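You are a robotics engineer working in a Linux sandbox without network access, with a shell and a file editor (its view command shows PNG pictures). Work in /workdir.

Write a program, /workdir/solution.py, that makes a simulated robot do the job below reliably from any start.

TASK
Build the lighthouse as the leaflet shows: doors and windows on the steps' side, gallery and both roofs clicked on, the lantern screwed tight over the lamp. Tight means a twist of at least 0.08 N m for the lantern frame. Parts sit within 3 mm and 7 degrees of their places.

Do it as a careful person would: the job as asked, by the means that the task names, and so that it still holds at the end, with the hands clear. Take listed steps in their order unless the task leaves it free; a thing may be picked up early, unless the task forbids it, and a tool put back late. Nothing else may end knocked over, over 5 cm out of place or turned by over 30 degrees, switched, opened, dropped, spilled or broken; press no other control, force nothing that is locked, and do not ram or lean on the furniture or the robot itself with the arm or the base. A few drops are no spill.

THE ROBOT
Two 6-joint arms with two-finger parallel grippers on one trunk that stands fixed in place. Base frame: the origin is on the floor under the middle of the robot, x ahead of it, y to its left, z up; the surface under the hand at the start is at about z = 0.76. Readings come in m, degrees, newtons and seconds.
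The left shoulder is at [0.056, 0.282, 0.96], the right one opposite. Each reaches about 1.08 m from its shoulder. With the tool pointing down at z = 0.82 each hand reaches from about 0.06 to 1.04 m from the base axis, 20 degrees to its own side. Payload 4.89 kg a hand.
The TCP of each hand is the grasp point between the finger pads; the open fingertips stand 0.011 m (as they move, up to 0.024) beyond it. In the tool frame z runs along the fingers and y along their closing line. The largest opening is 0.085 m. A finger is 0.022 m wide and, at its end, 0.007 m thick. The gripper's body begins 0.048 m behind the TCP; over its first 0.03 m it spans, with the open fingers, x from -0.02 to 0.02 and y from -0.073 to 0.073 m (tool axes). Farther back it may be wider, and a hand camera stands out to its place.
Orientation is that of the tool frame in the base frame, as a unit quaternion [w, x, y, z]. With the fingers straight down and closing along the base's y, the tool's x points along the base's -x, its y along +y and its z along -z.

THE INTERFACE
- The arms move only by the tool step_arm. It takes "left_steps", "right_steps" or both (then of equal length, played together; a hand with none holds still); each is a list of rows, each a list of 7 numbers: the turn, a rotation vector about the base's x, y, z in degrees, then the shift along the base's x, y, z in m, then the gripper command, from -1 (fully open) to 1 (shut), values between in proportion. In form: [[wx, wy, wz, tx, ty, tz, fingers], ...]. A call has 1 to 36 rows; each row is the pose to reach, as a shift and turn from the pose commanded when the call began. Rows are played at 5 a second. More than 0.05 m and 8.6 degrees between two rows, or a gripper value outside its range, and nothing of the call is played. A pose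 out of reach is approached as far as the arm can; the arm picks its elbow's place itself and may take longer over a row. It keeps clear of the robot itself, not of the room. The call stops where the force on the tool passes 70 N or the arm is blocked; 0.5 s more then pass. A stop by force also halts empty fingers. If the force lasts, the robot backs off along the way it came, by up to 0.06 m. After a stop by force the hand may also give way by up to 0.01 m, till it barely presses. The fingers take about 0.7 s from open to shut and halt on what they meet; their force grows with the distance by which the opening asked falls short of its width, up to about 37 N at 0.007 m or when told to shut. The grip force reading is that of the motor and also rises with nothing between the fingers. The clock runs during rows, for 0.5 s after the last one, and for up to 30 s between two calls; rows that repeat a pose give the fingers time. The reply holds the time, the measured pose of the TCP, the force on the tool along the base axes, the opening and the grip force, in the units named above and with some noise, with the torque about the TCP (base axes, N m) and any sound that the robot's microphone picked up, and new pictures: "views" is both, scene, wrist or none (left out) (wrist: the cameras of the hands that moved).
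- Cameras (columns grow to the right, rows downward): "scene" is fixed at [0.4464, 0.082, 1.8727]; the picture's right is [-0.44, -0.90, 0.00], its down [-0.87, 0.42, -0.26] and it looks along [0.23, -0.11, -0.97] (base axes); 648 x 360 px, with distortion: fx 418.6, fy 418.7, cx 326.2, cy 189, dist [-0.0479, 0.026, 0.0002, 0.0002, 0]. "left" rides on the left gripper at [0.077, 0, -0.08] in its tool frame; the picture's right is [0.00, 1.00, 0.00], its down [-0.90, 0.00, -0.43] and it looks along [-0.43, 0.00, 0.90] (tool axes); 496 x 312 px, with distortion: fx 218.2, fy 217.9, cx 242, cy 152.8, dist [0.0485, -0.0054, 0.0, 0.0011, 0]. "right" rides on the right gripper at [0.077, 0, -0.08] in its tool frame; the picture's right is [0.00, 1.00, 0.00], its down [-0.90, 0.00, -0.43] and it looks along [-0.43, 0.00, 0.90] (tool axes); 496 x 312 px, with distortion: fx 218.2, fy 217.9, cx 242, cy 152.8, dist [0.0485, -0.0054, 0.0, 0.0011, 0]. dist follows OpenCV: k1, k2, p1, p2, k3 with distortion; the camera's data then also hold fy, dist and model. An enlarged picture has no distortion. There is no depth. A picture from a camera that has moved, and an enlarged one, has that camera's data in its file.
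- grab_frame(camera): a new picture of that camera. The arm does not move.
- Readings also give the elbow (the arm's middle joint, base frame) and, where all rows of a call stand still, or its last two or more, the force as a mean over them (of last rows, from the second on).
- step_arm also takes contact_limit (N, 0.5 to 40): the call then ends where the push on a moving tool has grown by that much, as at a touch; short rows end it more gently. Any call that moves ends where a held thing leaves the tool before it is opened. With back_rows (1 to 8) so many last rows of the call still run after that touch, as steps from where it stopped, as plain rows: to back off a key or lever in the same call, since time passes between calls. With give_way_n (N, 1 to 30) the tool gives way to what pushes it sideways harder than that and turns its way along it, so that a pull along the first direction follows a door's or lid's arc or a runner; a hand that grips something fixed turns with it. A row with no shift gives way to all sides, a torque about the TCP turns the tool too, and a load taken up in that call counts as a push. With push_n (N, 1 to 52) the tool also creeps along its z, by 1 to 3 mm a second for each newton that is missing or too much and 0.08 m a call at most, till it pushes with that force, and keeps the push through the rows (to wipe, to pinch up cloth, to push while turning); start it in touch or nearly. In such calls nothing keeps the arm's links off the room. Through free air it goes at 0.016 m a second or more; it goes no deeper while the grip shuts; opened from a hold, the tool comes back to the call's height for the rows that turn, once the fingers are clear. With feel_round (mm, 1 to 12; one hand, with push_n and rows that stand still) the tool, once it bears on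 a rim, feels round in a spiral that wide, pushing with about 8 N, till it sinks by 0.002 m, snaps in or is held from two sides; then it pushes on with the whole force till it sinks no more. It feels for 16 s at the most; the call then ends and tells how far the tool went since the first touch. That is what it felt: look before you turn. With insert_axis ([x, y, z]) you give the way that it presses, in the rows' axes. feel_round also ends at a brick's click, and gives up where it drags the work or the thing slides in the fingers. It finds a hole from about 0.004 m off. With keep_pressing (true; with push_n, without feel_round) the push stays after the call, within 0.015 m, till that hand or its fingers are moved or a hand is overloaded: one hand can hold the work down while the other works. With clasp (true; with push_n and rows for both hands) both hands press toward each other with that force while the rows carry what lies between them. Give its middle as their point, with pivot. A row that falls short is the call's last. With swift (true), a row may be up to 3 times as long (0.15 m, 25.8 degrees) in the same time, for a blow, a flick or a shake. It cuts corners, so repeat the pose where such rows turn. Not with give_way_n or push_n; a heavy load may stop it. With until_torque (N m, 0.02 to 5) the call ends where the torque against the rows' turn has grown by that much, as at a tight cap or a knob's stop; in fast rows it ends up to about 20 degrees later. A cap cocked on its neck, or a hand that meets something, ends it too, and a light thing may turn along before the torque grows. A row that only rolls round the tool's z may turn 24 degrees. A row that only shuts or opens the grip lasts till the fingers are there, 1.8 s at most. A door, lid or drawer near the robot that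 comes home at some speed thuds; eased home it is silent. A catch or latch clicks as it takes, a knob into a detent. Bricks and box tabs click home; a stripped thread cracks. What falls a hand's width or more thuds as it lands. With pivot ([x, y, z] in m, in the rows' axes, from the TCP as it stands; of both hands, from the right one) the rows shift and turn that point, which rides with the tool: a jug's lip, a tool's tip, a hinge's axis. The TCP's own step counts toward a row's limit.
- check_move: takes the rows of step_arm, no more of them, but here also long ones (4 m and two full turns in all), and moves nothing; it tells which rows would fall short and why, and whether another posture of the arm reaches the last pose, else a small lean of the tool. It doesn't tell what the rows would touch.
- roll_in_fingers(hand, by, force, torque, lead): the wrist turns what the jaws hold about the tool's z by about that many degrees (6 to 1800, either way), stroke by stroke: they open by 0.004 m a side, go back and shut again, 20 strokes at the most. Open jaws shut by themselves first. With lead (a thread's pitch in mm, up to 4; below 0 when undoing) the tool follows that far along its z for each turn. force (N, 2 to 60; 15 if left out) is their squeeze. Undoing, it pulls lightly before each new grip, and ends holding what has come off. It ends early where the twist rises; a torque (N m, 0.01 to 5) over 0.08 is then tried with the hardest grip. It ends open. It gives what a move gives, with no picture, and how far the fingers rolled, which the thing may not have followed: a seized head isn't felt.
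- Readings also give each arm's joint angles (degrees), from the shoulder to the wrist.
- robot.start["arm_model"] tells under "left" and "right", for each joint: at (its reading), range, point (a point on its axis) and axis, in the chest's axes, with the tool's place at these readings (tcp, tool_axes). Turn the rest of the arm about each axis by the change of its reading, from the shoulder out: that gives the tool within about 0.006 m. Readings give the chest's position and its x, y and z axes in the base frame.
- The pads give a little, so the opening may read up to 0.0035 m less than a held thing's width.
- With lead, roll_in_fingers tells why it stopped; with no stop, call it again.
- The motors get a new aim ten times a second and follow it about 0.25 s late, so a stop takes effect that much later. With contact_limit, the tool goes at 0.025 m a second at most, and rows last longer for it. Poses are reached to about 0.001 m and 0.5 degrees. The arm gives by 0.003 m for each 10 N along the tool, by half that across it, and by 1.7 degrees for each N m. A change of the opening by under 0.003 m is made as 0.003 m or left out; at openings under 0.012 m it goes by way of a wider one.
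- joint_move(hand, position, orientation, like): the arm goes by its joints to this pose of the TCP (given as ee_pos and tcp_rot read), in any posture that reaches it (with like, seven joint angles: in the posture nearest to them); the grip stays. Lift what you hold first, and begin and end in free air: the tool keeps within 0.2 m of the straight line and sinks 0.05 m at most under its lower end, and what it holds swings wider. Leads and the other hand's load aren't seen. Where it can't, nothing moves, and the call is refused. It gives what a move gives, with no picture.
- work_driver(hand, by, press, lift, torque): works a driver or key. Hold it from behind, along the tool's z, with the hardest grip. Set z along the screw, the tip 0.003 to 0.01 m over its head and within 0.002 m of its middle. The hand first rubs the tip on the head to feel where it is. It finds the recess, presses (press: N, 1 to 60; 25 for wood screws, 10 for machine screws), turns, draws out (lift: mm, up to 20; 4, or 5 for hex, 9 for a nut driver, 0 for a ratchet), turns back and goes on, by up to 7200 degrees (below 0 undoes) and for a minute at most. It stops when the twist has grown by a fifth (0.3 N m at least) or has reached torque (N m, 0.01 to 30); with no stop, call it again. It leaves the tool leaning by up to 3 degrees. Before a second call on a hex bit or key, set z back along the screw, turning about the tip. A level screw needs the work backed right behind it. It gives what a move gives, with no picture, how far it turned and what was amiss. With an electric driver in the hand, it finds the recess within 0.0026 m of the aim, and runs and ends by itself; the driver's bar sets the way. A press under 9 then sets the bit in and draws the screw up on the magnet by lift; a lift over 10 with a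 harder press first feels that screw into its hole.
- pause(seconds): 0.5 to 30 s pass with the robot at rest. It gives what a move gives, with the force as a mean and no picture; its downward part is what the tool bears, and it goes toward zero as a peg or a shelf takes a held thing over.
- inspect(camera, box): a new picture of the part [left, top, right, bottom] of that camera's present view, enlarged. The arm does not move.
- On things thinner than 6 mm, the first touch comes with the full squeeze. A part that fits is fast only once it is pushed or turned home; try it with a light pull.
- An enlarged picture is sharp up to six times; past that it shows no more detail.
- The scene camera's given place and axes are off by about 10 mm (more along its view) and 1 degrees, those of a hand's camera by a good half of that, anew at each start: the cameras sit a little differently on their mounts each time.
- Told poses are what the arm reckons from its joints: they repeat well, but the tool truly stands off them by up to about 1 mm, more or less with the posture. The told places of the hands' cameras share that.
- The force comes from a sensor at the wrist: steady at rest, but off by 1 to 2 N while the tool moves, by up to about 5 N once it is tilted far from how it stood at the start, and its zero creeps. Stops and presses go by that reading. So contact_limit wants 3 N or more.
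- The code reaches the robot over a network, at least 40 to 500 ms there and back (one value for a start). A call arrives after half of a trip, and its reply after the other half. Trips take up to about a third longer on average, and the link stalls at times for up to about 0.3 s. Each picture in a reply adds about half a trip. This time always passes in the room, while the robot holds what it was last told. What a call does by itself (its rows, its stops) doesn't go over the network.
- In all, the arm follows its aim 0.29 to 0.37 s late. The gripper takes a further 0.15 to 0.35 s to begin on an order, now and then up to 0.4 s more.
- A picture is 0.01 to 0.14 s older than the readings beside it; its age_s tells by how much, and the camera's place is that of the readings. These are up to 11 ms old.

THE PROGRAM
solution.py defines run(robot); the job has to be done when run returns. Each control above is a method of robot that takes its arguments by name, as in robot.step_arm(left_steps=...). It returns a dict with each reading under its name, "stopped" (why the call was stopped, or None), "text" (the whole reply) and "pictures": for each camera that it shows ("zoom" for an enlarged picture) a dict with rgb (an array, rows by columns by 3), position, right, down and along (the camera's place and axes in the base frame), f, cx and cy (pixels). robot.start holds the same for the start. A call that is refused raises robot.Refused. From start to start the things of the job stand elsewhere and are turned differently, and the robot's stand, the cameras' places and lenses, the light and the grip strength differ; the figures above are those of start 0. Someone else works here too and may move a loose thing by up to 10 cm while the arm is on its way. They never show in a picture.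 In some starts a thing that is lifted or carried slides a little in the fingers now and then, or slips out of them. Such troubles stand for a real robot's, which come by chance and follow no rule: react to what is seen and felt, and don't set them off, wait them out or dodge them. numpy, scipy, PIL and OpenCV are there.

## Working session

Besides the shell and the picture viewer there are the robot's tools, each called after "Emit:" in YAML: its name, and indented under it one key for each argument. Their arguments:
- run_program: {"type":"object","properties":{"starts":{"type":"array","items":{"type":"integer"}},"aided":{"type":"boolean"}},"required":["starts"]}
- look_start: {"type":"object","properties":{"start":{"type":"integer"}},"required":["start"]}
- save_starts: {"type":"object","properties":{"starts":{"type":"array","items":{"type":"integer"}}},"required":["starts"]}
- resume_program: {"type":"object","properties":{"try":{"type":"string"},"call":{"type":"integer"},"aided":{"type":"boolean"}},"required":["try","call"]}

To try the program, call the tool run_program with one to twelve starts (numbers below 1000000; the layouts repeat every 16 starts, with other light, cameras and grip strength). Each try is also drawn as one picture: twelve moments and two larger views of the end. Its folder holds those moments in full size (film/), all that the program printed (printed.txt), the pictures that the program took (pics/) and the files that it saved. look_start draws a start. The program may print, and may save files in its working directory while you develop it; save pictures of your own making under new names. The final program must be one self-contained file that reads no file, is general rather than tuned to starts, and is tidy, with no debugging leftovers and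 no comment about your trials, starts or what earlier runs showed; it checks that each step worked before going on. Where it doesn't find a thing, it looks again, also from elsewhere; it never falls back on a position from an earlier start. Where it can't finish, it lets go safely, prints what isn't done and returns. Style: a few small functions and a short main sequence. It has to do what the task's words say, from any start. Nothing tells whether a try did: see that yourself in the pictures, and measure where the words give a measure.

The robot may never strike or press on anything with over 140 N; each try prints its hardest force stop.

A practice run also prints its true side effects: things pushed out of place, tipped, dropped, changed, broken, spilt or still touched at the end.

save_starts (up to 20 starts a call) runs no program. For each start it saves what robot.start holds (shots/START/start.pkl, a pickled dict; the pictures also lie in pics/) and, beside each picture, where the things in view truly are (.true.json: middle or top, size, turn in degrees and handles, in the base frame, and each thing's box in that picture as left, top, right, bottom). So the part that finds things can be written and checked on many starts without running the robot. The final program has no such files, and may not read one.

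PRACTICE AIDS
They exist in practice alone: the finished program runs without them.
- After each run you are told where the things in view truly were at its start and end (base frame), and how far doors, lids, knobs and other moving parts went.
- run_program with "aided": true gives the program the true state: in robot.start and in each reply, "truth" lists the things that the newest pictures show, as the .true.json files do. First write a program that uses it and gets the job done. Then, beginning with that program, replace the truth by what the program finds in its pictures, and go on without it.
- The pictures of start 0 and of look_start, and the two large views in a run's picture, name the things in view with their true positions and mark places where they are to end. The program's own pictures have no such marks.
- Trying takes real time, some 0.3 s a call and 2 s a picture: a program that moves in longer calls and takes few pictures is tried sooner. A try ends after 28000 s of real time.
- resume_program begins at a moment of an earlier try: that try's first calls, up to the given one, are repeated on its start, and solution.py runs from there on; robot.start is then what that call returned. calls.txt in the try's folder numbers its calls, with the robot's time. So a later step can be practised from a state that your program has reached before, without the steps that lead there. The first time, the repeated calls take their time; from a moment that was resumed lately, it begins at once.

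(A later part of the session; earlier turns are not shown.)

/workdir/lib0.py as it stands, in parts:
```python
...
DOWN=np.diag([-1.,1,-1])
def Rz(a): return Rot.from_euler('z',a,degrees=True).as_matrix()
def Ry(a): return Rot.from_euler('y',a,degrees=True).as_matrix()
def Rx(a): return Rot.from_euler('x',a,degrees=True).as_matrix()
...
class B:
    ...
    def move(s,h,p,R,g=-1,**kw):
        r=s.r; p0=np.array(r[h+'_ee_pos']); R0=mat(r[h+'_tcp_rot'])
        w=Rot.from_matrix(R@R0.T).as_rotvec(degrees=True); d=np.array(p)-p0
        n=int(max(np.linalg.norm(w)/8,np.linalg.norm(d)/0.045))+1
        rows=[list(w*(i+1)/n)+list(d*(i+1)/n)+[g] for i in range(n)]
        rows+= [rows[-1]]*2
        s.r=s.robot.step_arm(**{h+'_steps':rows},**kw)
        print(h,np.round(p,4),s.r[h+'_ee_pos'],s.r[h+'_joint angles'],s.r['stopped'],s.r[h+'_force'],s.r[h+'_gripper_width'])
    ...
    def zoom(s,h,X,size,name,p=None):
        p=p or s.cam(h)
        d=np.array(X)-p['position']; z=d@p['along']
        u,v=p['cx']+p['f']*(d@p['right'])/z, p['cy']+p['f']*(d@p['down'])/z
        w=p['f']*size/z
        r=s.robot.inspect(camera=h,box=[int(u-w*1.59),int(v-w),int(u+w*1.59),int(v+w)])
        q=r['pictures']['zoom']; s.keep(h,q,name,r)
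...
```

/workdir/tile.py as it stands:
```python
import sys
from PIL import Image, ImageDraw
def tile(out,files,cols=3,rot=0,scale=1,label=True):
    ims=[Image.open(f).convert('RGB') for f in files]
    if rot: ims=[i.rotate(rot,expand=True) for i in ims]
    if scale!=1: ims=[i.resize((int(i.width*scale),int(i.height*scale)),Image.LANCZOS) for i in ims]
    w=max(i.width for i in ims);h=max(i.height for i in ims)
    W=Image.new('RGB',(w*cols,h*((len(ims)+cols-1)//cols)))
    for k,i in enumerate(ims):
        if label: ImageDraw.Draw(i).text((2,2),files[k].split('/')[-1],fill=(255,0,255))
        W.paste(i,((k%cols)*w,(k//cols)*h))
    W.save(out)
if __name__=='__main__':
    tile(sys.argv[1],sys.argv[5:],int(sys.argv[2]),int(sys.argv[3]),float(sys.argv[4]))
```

```bash
cd /workdir; ls runs; R=$(ls -d runs/*_start0 | tail -1); python3 tile.py v/a.png 3 180 1 $R/grip[012].png $R/tips[0123].png $R/right_finger*.png
```

```text
002_start0
003_start0
005_start0
005_start16Traceback (most recent call last):
  File "/workdir/tile.py", line 14, in <module>
    tile(sys.argv[1],sys.argv[5:],int(sys.argv[2]),int(sys.argv[3]),float(sys.argv[4]))
    ~~~~^^^^^^^^^^^^^^^^^^^^^^^^^^^^^^^^^^^^^^^^^^^^^^^^^^^^^^^^^^^^^^^^^^^^^^^^^^^^^^^
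  File "/workdir/tile.py", line 4, in tile
    ims=[Image.open(f).convert('RGB') for f in files]
         ~~~~~~~~~~^^^
    fp = builtins.open(filename, "rb")
FileNotFoundError: [Errno 2] No such file or directory: 'runs/005_start0/grip[012].png'
```

View /workdir/v/a.png

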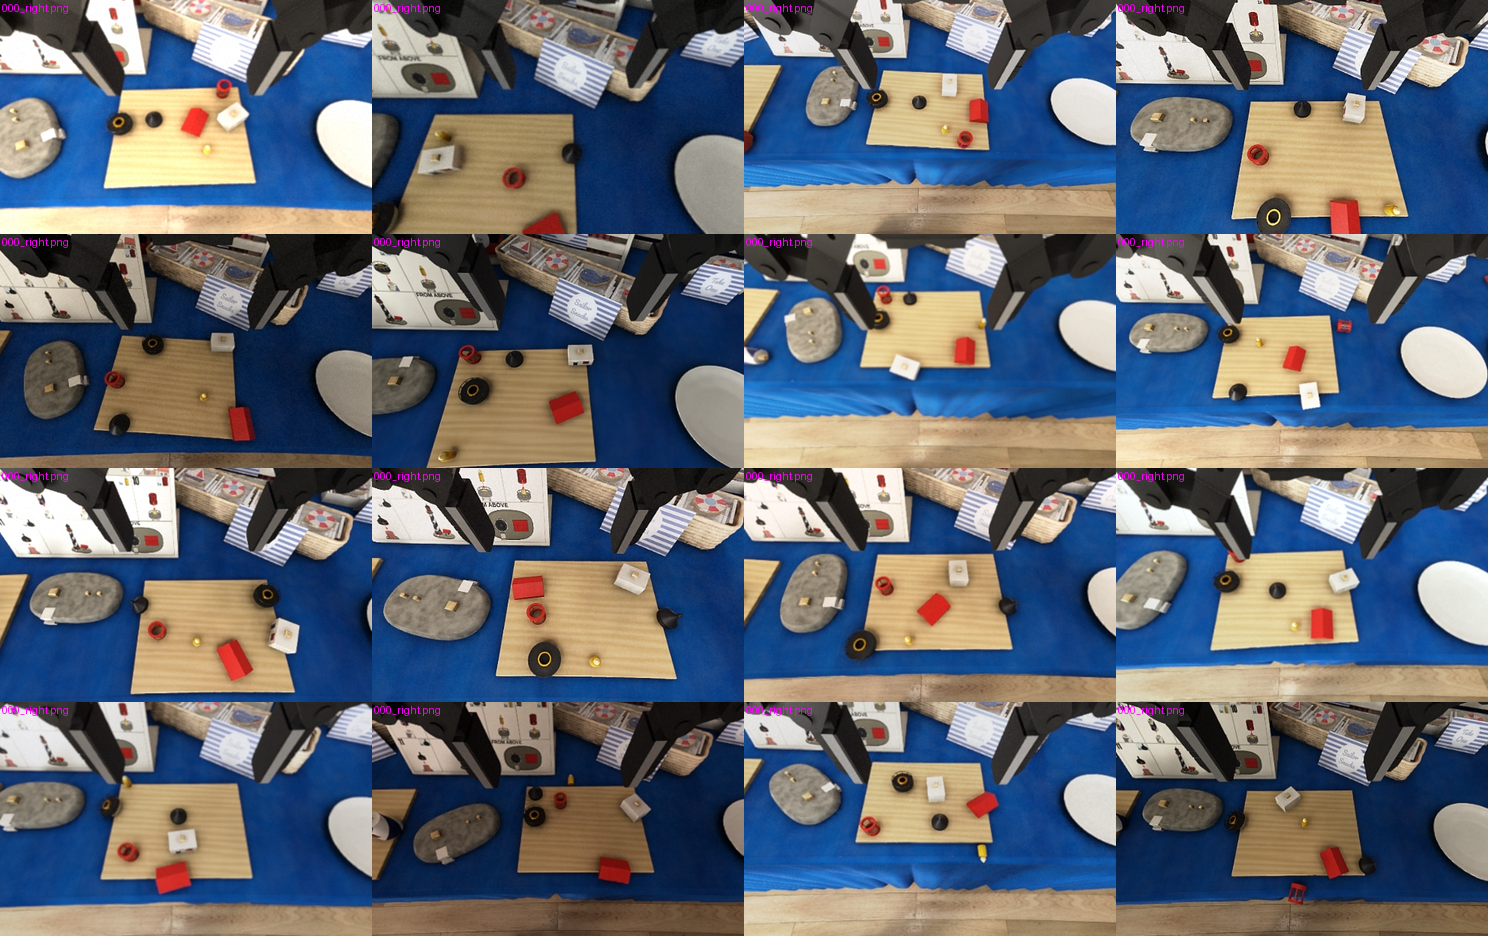

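```bash
cd /workdir; sed -i 's/box=\[int(u-w\*1.59),int(v-w),int(u+w\*1.59),int(v+w)\]/box=[max(0,int(u-w*1.59)),max(0,int(v-w)),min(496,int(u+w*1.59)),min(312,int(v+w))]/' lib0.py; cat lib0.py > solution.py; cat >> solution.py <<'EOF'
def run(robot):
    b=B(robot)
    T={t['name']:t for t in robot.start['truth']}
    def hover(h,X,az,height,size,name,tilt=0):
        R=Rz(az)@Ry(-tilt)@DOWN
        b.move(h,np.array(X)-R[:,2]*height,R)
        b.zoom(h,X,size,name)
    b.move('left',[0.6,0.2,1.03],Rx(-85)@DOWN)
    b.move('right',[0.6,-0.1,1.0],DOWN)
    X=np.array(T['lighthouse rock']['centre'])
    for i,(az,g) in enumerate([(0,-1),(90,-1),(90,0),(90,1)]):
        b.move('right',[0.58,-0.0,0.98],Rz(az)@DOWN,g)
        if i<2: b.zoom('left',[0.58,-0.0,1.04],0.11,f'grip{i}')
        b.zoom('left',[0.58,-0.0,1.0],0.05,f'tips{i}')
    b.move('right',[0.6,-0.1,1.0],DOWN)
    b.move('left',[0.6,0.12,1.03],Rx(-85)@DOWN)
    def show(h,o,n,z,az):
        X=np.array(T[n]['centre']); X[2]=z; R=Rz(az)@DOWN; k=n.replace(' ','_'); sg=1 if h=='right' else -1
        b.move(h,X+[0,0,0.1],R); b.move(h,X,R,-0.7 if 'lamp' not in n else 0); b.move(h,X,R,1);b.move(h,X,R,1); b.move(h,X+[0,0,0.1],R,1)
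        b.zoom(h,X+[0,0,0.1],0.04,k+'_own')
        P=np.array([0.6,-0.0*sg,1.03])
        b.move(h,P-[0,0.1*sg,0],DOWN,1)
        b.move(h,P,Rx(85*sg)@DOWN,1); b.zoom(o,P+[0,0.01*sg,0],0.04,k+'_under')
        b.move(h,P-[0,0.05*sg,0],Rx(30*sg)@Rz(90)@DOWN,1); b.zoom(o,P-[0,0.045*sg,0.01],0.04,k+'_side')
        b.move(h,P-[0,0.1*sg,0],DOWN,1)
        b.move(h,X+[0,0,0.1],R,1); b.move(h,X+[0,0,0.0005],R,1); b.move(h,X,R,-0.7 if 'lamp' not in n else 0); b.move(h,X+[0,0,0.1],R,-0.7 if 'lamp' not in n else 0)
    show('right','left','gallery',0.796,0)
    show('right','left','pointed lantern roof',0.791,0)
    show('right','left','cottage roof',0.791,67)
    show('right','left','cottage',0.80,-55)
    show('right','left','lantern frame',0.80,0)
    show('right','left','little lamp',0.80,0)
    b.move('right',[0.6,-0.2,1.03],DOWN)
    b.move('left',[0.6,0.3,1.03],DOWN)
    b.move('right',[0.6,-0.12,1.03],Rx(85)@DOWN)
    show('left','right','brick plinth',0.80,25)
    show('left','right','wide tower drum',0.815,-31)
    show('left','right','narrow tower drum',0.815,0)
EOF
```

```text
(no output)
```

Emit:
run_program:
  starts: [0]
  aided: true

```text
start 0: the program ran to its end; ended at 368 s after 161 calls; force stops 0; side effects: none; picture: runs/006_start0/film.png
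truly, at the start (base frame, m): lighthouse rock middle [0.702, 0.063, 0.778], turned 33.0 degrees; brick plinth middle [0.74, 0.389, 0.79], turned -65.0 degrees; wide tower drum middle [0.735, 0.285, 0.801], turned -121.0 degrees; middle tower drum middle [0.638, 0.277, 0.801], turned -159.0 degrees; narrow tower drum middle [0.648, 0.496, 0.8], turned -102.0 degrees; little lamp middle [0.657, -0.347, 0.787], turned 44.0 degrees; cottage middle [0.735, -0.408, 0.788], turned 125.0 degrees; gallery middle [0.718, -0.148, 0.782], turned 119.0 degrees; lantern frame middle [0.812, -0.393, 0.787], turned -173.0 degrees; pointed lantern roof middle [0.734, -0.221, 0.787], turned 16.0 degrees; cottage roof middle [0.727, -0.32, 0.781], turned 157.0 degrees; lighthouse parts board middle [0.708, -0.285, 0.764], turned -88.0 degrees; lighthouse parts board middle [0.696, 0.363, 0.764], turned -91.0 degrees; striped menu card middle [0.927, -0.404, 0.799], turned -121.0 degrees; wrapped lifebuoy biscuit middle [0.944, -0.537, 0.831], turned -119.0 degrees
truly, at the end (base frame, m): lighthouse rock middle [0.702, 0.063, 0.778], turned 33.0 degrees; brick plinth middle [0.742, 0.385, 0.79], turned -65.0 degrees; wide tower drum middle [0.735, 0.284, 0.801], turned -121.0 degrees; middle tower drum middle [0.638, 0.277, 0.801], turned -159.0 degrees; narrow tower drum middle [0.648, 0.495, 0.8], turned -101.0 degrees; cottage middle [0.736, -0.409, 0.788], turned 125.0 degrees; gallery middle [0.717, -0.146, 0.782], turned 120.0 degrees; lantern frame middle [0.812, -0.394, 0.787], turned -173.0 degrees; pointed lantern roof middle [0.734, -0.221, 0.787], turned 16.0 degrees; cottage roof middle [0.732, -0.275, 0.781], turned 173.0 degrees; lighthouse parts board middle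 [0.696, 0.363, 0.764], turned -91.0 degrees; wrapped whale biscuit middle [0.898, 0.597, 0.813], turned -54.0 degrees; wrapped whale biscuit middle [0.9, 0.597, 0.795], turned -56.0 degrees; wrapped lifebuoy biscuit middle [0.9, 0.598, 0.777], turned -57.0 degrees; striped menu card middle [0.944, 0.406, 0.802], turned -55.0 degrees; lighthouse parts board middle [0.708, -0.285, 0.764], turned -88.0 degrees
3.6, 89.9, 17.9] None [0.2, 1.3, -1.3] 0.0495
left [0.6  0.   1.03] [0.6005, 0.0005, 1.029] [4.7, 36.3, 0.0, 108.2, 186.9, 6.9, 42.9] None [-0.4, 2.3, -3.5] 0.0491
left [0.6  0.05 1.03] [0.5992, 0.0498, 1.0308] [11.8, 15.6, 0.0, 95.3, 117.2, 60.7, 103.5] None [-0.3, 0.9, -2.0] 0.0491
left [0.6  0.1  1.03] [0.6008, 0.0997, 1.0302] [18.2, 18.2, 0.0, 85.2, 103.4, 89.8, 18.3] None [-0.1, 0.4, -1.0] 0.0491
left [0.735 0.285 0.915] [0.7344, 0.2854, 0.9145] [0.1, 31.1, 0.0, 84.2, 115.4, 90.1, -30.9] None [-0.2, 0.4, -0.8] 0.0491
left [0.735  0.285  0.8155] [0.7345, 0.2844, 0.8159] [0.1, 38.0, 0.0, 89.2, 127.5, 89.9, -30.9] None [0.3, 0.8, -0.2] 0.0491
left [0.735 0.285 0.815] [0.7354, 0.2852, 0.8152] [0.1, 38.3, 0.0, 88.7, 126.9, 90.1, -30.9] None [0.0, 0.6, -0.7] 0.0729
left [0.735 0.285 0.915] [0.735, 0.2853, 0.9143] [0.1, 31.2, 0.0, 84.0, 115.3, 90.1, -30.9] None [-0.2, 0.9, -0.6] 0.0729
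left [0.648 0.496 0.915] [0.6482, 0.4959, 0.9155] [-20.5, 19.5, 0.0, 101.8, 121.4, 89.7, -20.6] None [0.2, -0.2, -0.2] 0.0846
left [0.648 0.496 0.815] [0.6482, 0.4959, 0.8145] [-20.4, 28.3, 0.0, 106.8, 134.9, 90.1, -20.5] None [0.0, 0.7, 0.4] 0.0729
left [0.648 0.496 0.815] [0.6481, 0.496, 0.8157] [-20.3, 28.1, 0.0, 107.0, 135.3, 90.4, -20.3] None [0.0, 0.5, -0.6] 0.0355
left [0.648 0.496 0.815] [0.6481, 0.4963, 0.8158] [-20.5, 28.1, 0.0, 107.0, 135.3, 89.9, -20.6] None [-0.1, 1.8, 2.2] 0.0355
left [0.648 0.496 0.915] [0.6474, 0.4954, 0.9137] [-20.5, 19.6, 0.0, 101.7, 121.1, 89.7, -20.6] None [0.6, 0.2, -1.2] 0.0355
left [0.6  0.1  1.03] [0.5997, 0.1002, 1.0296] [18.3, 18.0, 0.0, 85.7, 103.8, 90.0, 18.3] None [-0.3, 0.2, -0.4] 0.0355
left [0.6  0.   1.03] [0.6008, 0.0, 1.0307] [4.7, 35.7, 0.0, 108.3, 184.1, 6.8, 40.6] None [0.4, 2.5, -2.2] 0.0355
left [0.6  0.05 1.03] [0.5995, 0.0498, 1.0297] [11.9, 15.6, 0.0, 95.6, 118.0, 61.1, 103.6] None [-0.1, 0.7, -1.0] 0.0355
left [0.6  0.1  1.03] [0.6003, 0.1002, 1.0298] [18.3, 18.3, 0.0, 85.2, 103.3, 90.0, 18.6] None [0.0, 0.3, -0.3] 0.0355
left [0.648 0.496 0.915] [0.6477, 0.4965, 0.9152] [-20.5, 19.5, 0.0, 101.6, 121.1, 90.0, -20.7] None [-0.1, 0.5, -0.2] 0.0355
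left [0.648  0.496  0.8155] [0.6484, 0.4951, 0.8161] [-20.3, 28.1, 0.0, 106.7, 134.8, 90.0, -20.6] None [0.5, 0.9, -0.1] 0.0355
left [0.648 0.496 0.815] [0.6478, 0.4963, 0.8144] [-20.3, 28.2, 0.0, 107.2, 135.7, 90.3, -20.1] None [-0.1, 0.8, -0.7] 0.0725
left [0.648 0.496 0.915] [0.648, 0.4963, 0.9149] [-20.6, 19.6, 0.0, 101.6, 121.1, 89.7, -20.8] None [0.1, 0.5, -0.3] 0.0725
```

```bash
cd /workdir; R=$(ls -d runs/*_start0 | tail -1); echo $R; python3 tile.py v/a.png 3 0 1 $R/grip[01].png $R/tips[0123].png runs/005_start0/right_finger*.png runs/005_start0/right_wide.png;  python3 tile.py v/b.png 4 0 0.8 $R/*_under.png $R/*_side.png; python3 tile.py v/c.png 3 0 0.8 $R/*_own.png
```

```text
runs/006_start0
```

View /workdir/v/a.png

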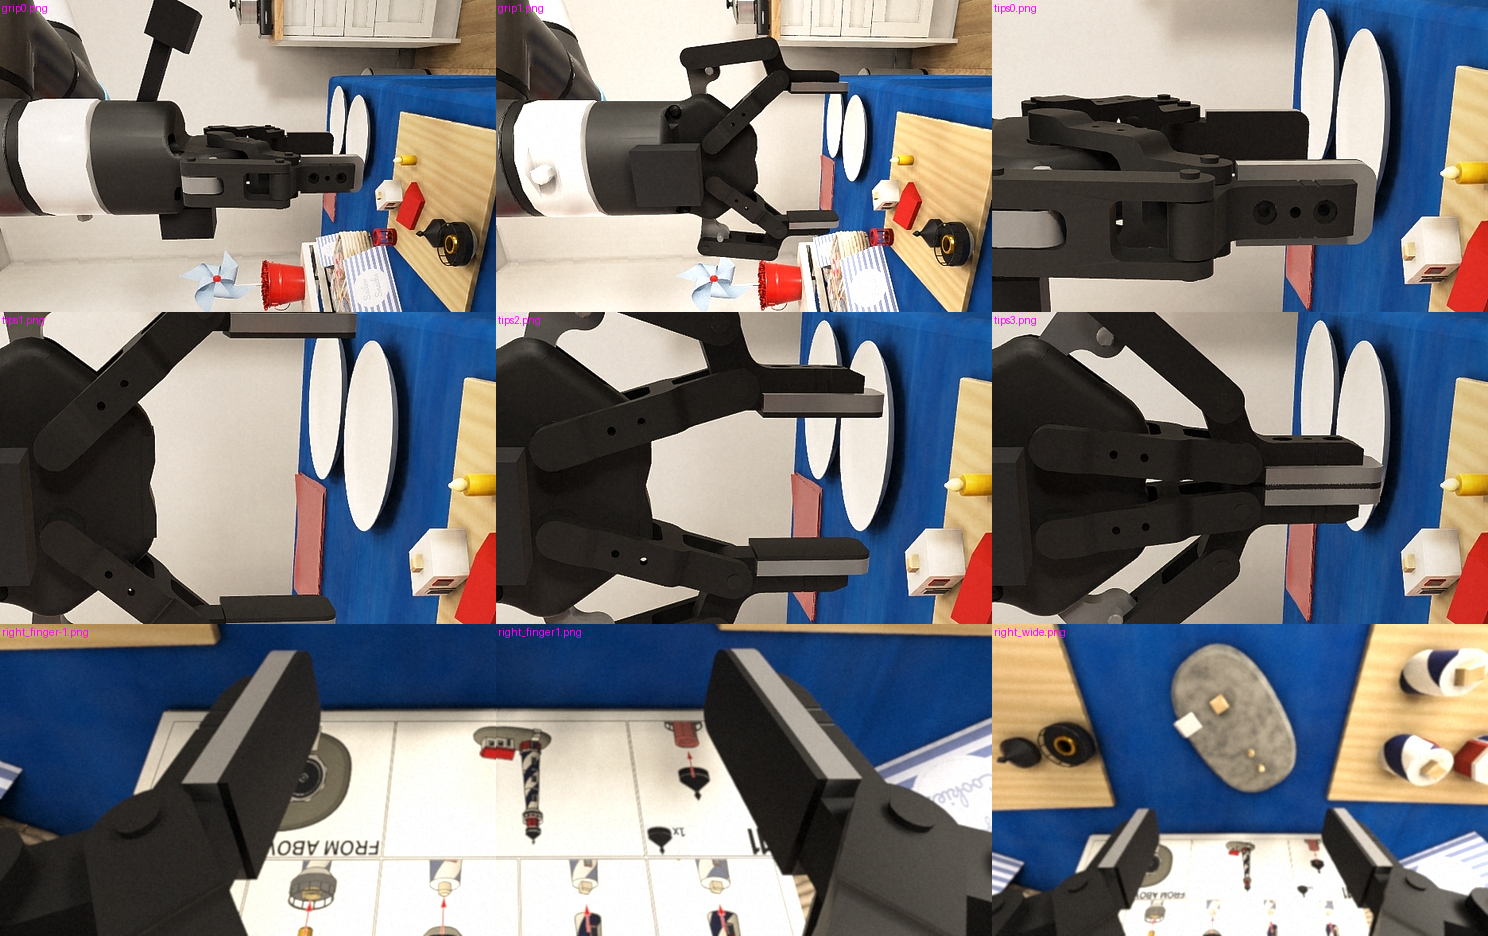

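View /workdir/v/b.png

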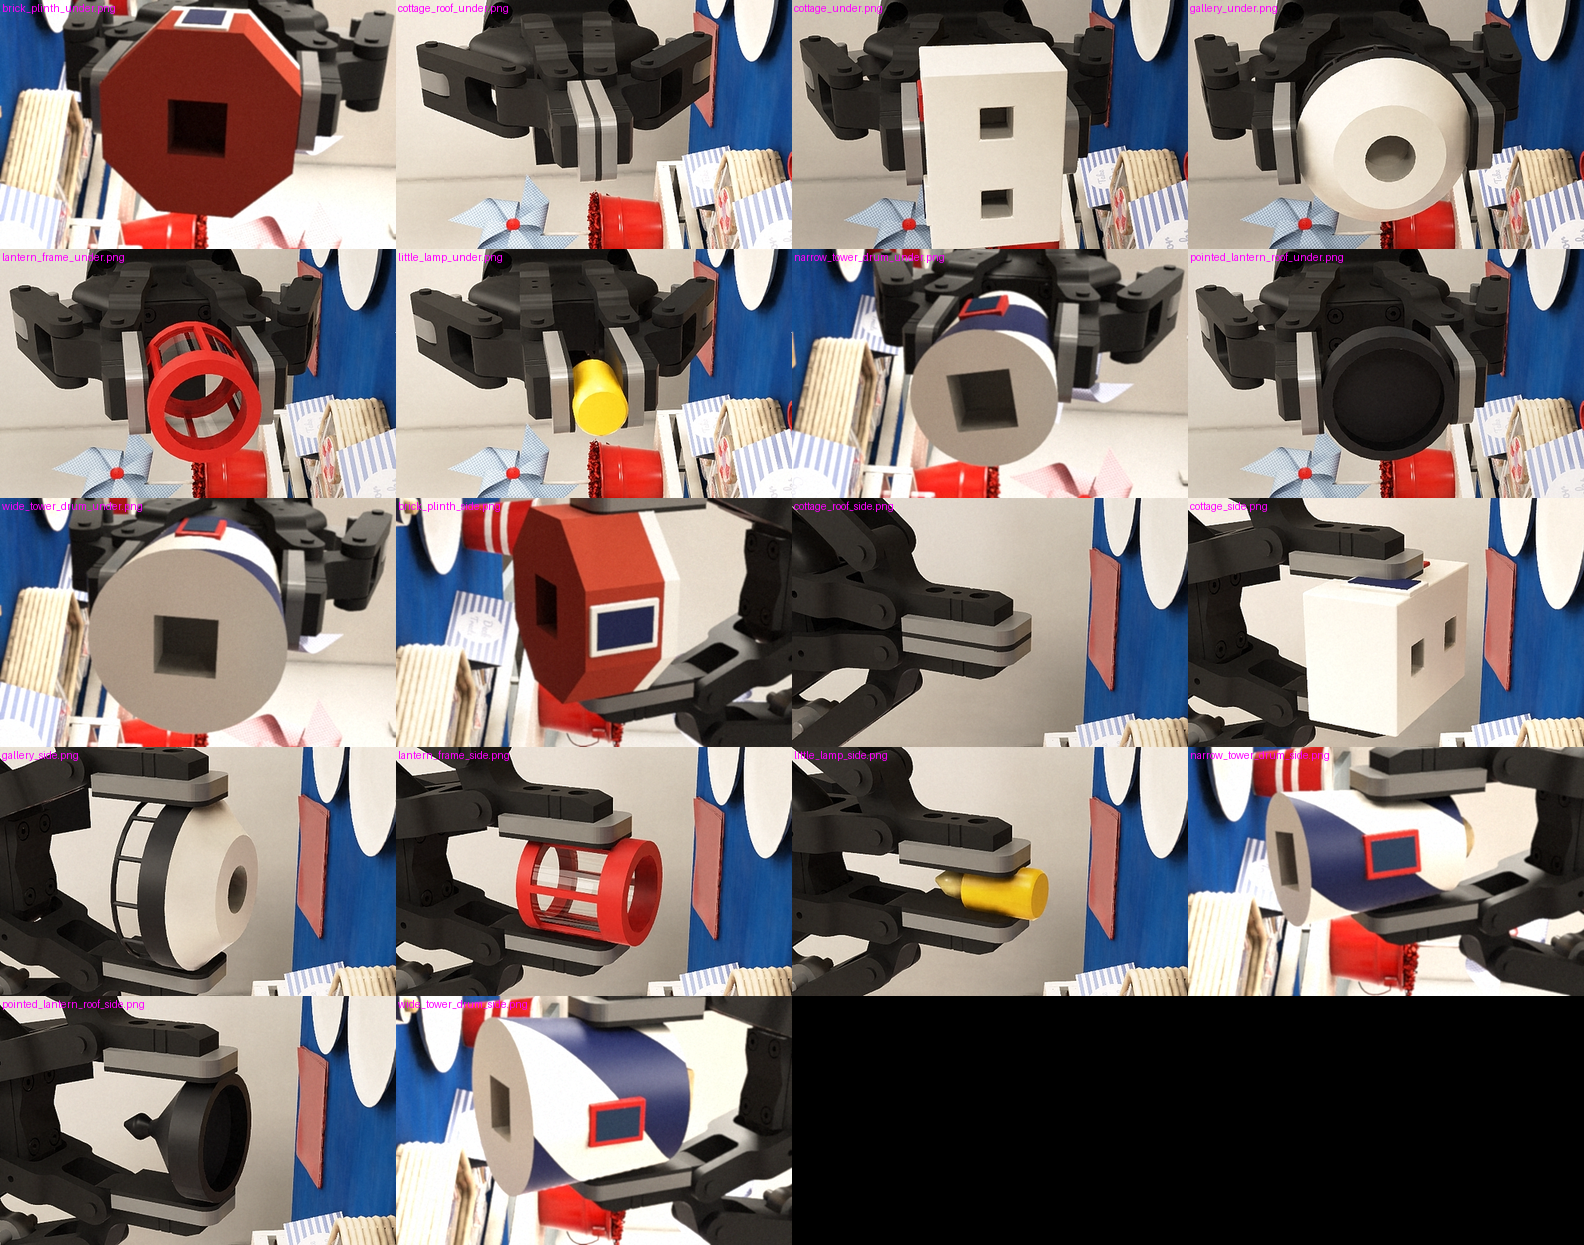

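View /workdir/v/c.png

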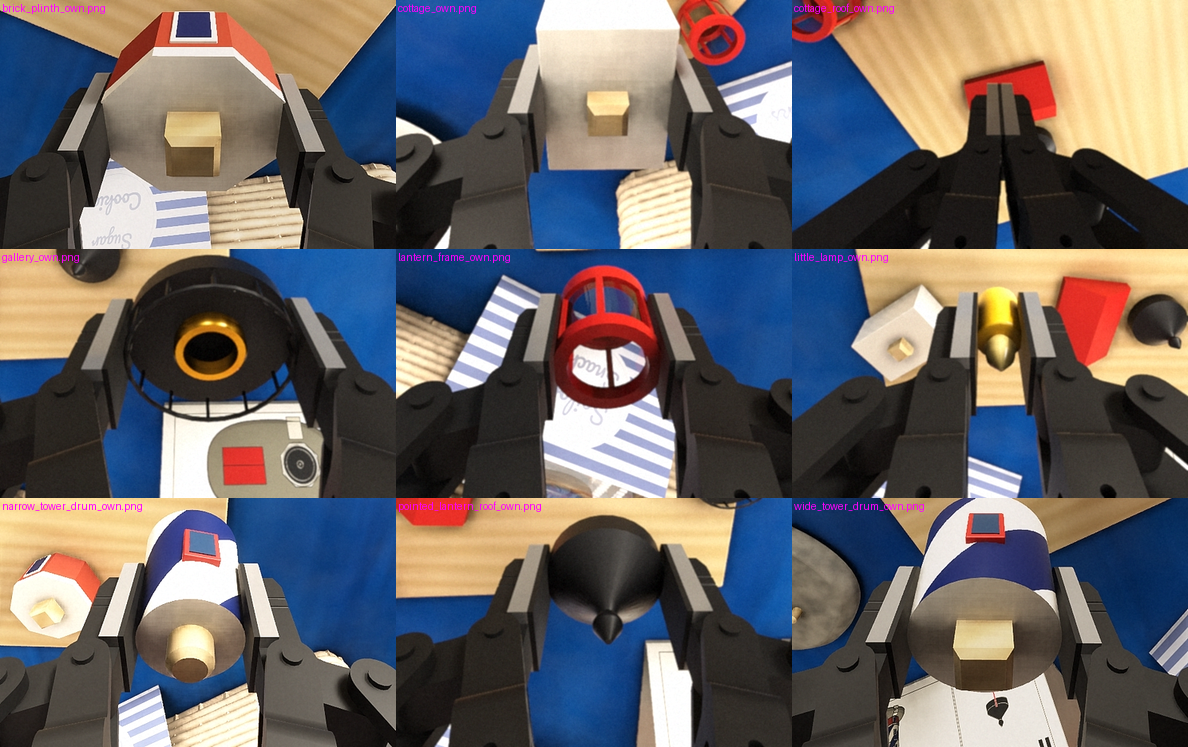

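```bash
cd /workdir
python3 - <<'EOF'
import pickle,numpy as np
np.set_printoptions(precision=2,suppress=True,linewidth=200)
for run in ['005_start0','005_start16']:
    L=pickle.load(open(f'runs/{run}/log.pkl','rb'))
    for e in L[::4]:
        im=e['pic']['rgb'].astype(float); r,g,b=im.reshape(-1,3).T
        px=im.reshape(-1,3)
        cl=(b>1.4*g)&(g>1.8*r)&(b>40); wd=(r>1.1*g)&(r<1.45*g)&(g>1.25*b)&(r>70)
        print(e['name'][:22].ljust(22),im.mean().round(),np.median(px[cl],0) if cl.sum()>500 else None,np.median(px[wd],0) if wd.sum()>3000 else None)
EOF
```

```text
right_rock_0           149.0 [ 29. 100. 183.] None
right_rock_4           142.0 [ 31. 103. 185.] [221. 188. 128.]
right_rock_8           157.0 [ 33. 113. 203.] None
right_gallery_0        119.0 [ 24.  91. 170.] [237. 198. 137.]
right_pointed_lantern_ 185.0 [ 22.  86. 161.] [248. 216. 156.]
right_cottage_roof_2   192.0 None [248. 209. 150.]
right_cottage_0        169.0 [ 21.  83. 154.] [240. 201. 140.]
right_lantern_frame_1  154.0 [ 21.  85. 162.] [240. 209. 155.]
left_rock_2            129.0 [ 24.  88. 161.] [153. 123.  87.]
left_rock_6            138.0 [ 25.  97. 173.] [179. 150. 108.]
left_finger1           107.0 [10. 40. 82.] [159. 127.  82.]
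left_brick_plinth_2    182.0 None [222. 184. 131.]
left_middle_tower_drum 182.0 [ 23.  67. 131.] [232. 198. 136.]
left_narrow_tower_drum 159.0 [ 27.  89. 158.] [222. 193. 135.]
right_rock_0           121.0 [ 22.  77. 146.] None
right_rock_4           115.0 [ 24.  84. 155.] [199. 164. 105.]
right_rock_8           116.0 [ 21.  77. 144.] None
right_gallery_0        95.0 [ 19.  75. 143.] [199. 163. 110.]
right_pointed_lantern_ 171.0 None [236. 201. 142.]
right_cottage_roof_2   157.0 None [228. 192. 137.]
right_cottage_0        150.0 [ 14.  60. 116.] [216. 179. 120.]
right_lantern_frame_1  131.0 [ 18.  68. 130.] [232. 196. 142.]
left_rock_2            105.0 [ 18.  70. 134.] [201. 168. 112.]
left_rock_6            113.0 [ 18.  76. 142.] [170. 144. 100.]
left_finger1           100.0 [ 8. 35. 73.] None
left_brick_plinth_2    152.0 None [187. 154. 110.]
left_middle_tower_drum 144.0 [ 16.  49. 100.] [185. 153. 105.]
left_narrow_tower_drum 133.0 [ 20.  71. 132.] [205. 178. 126.]
```

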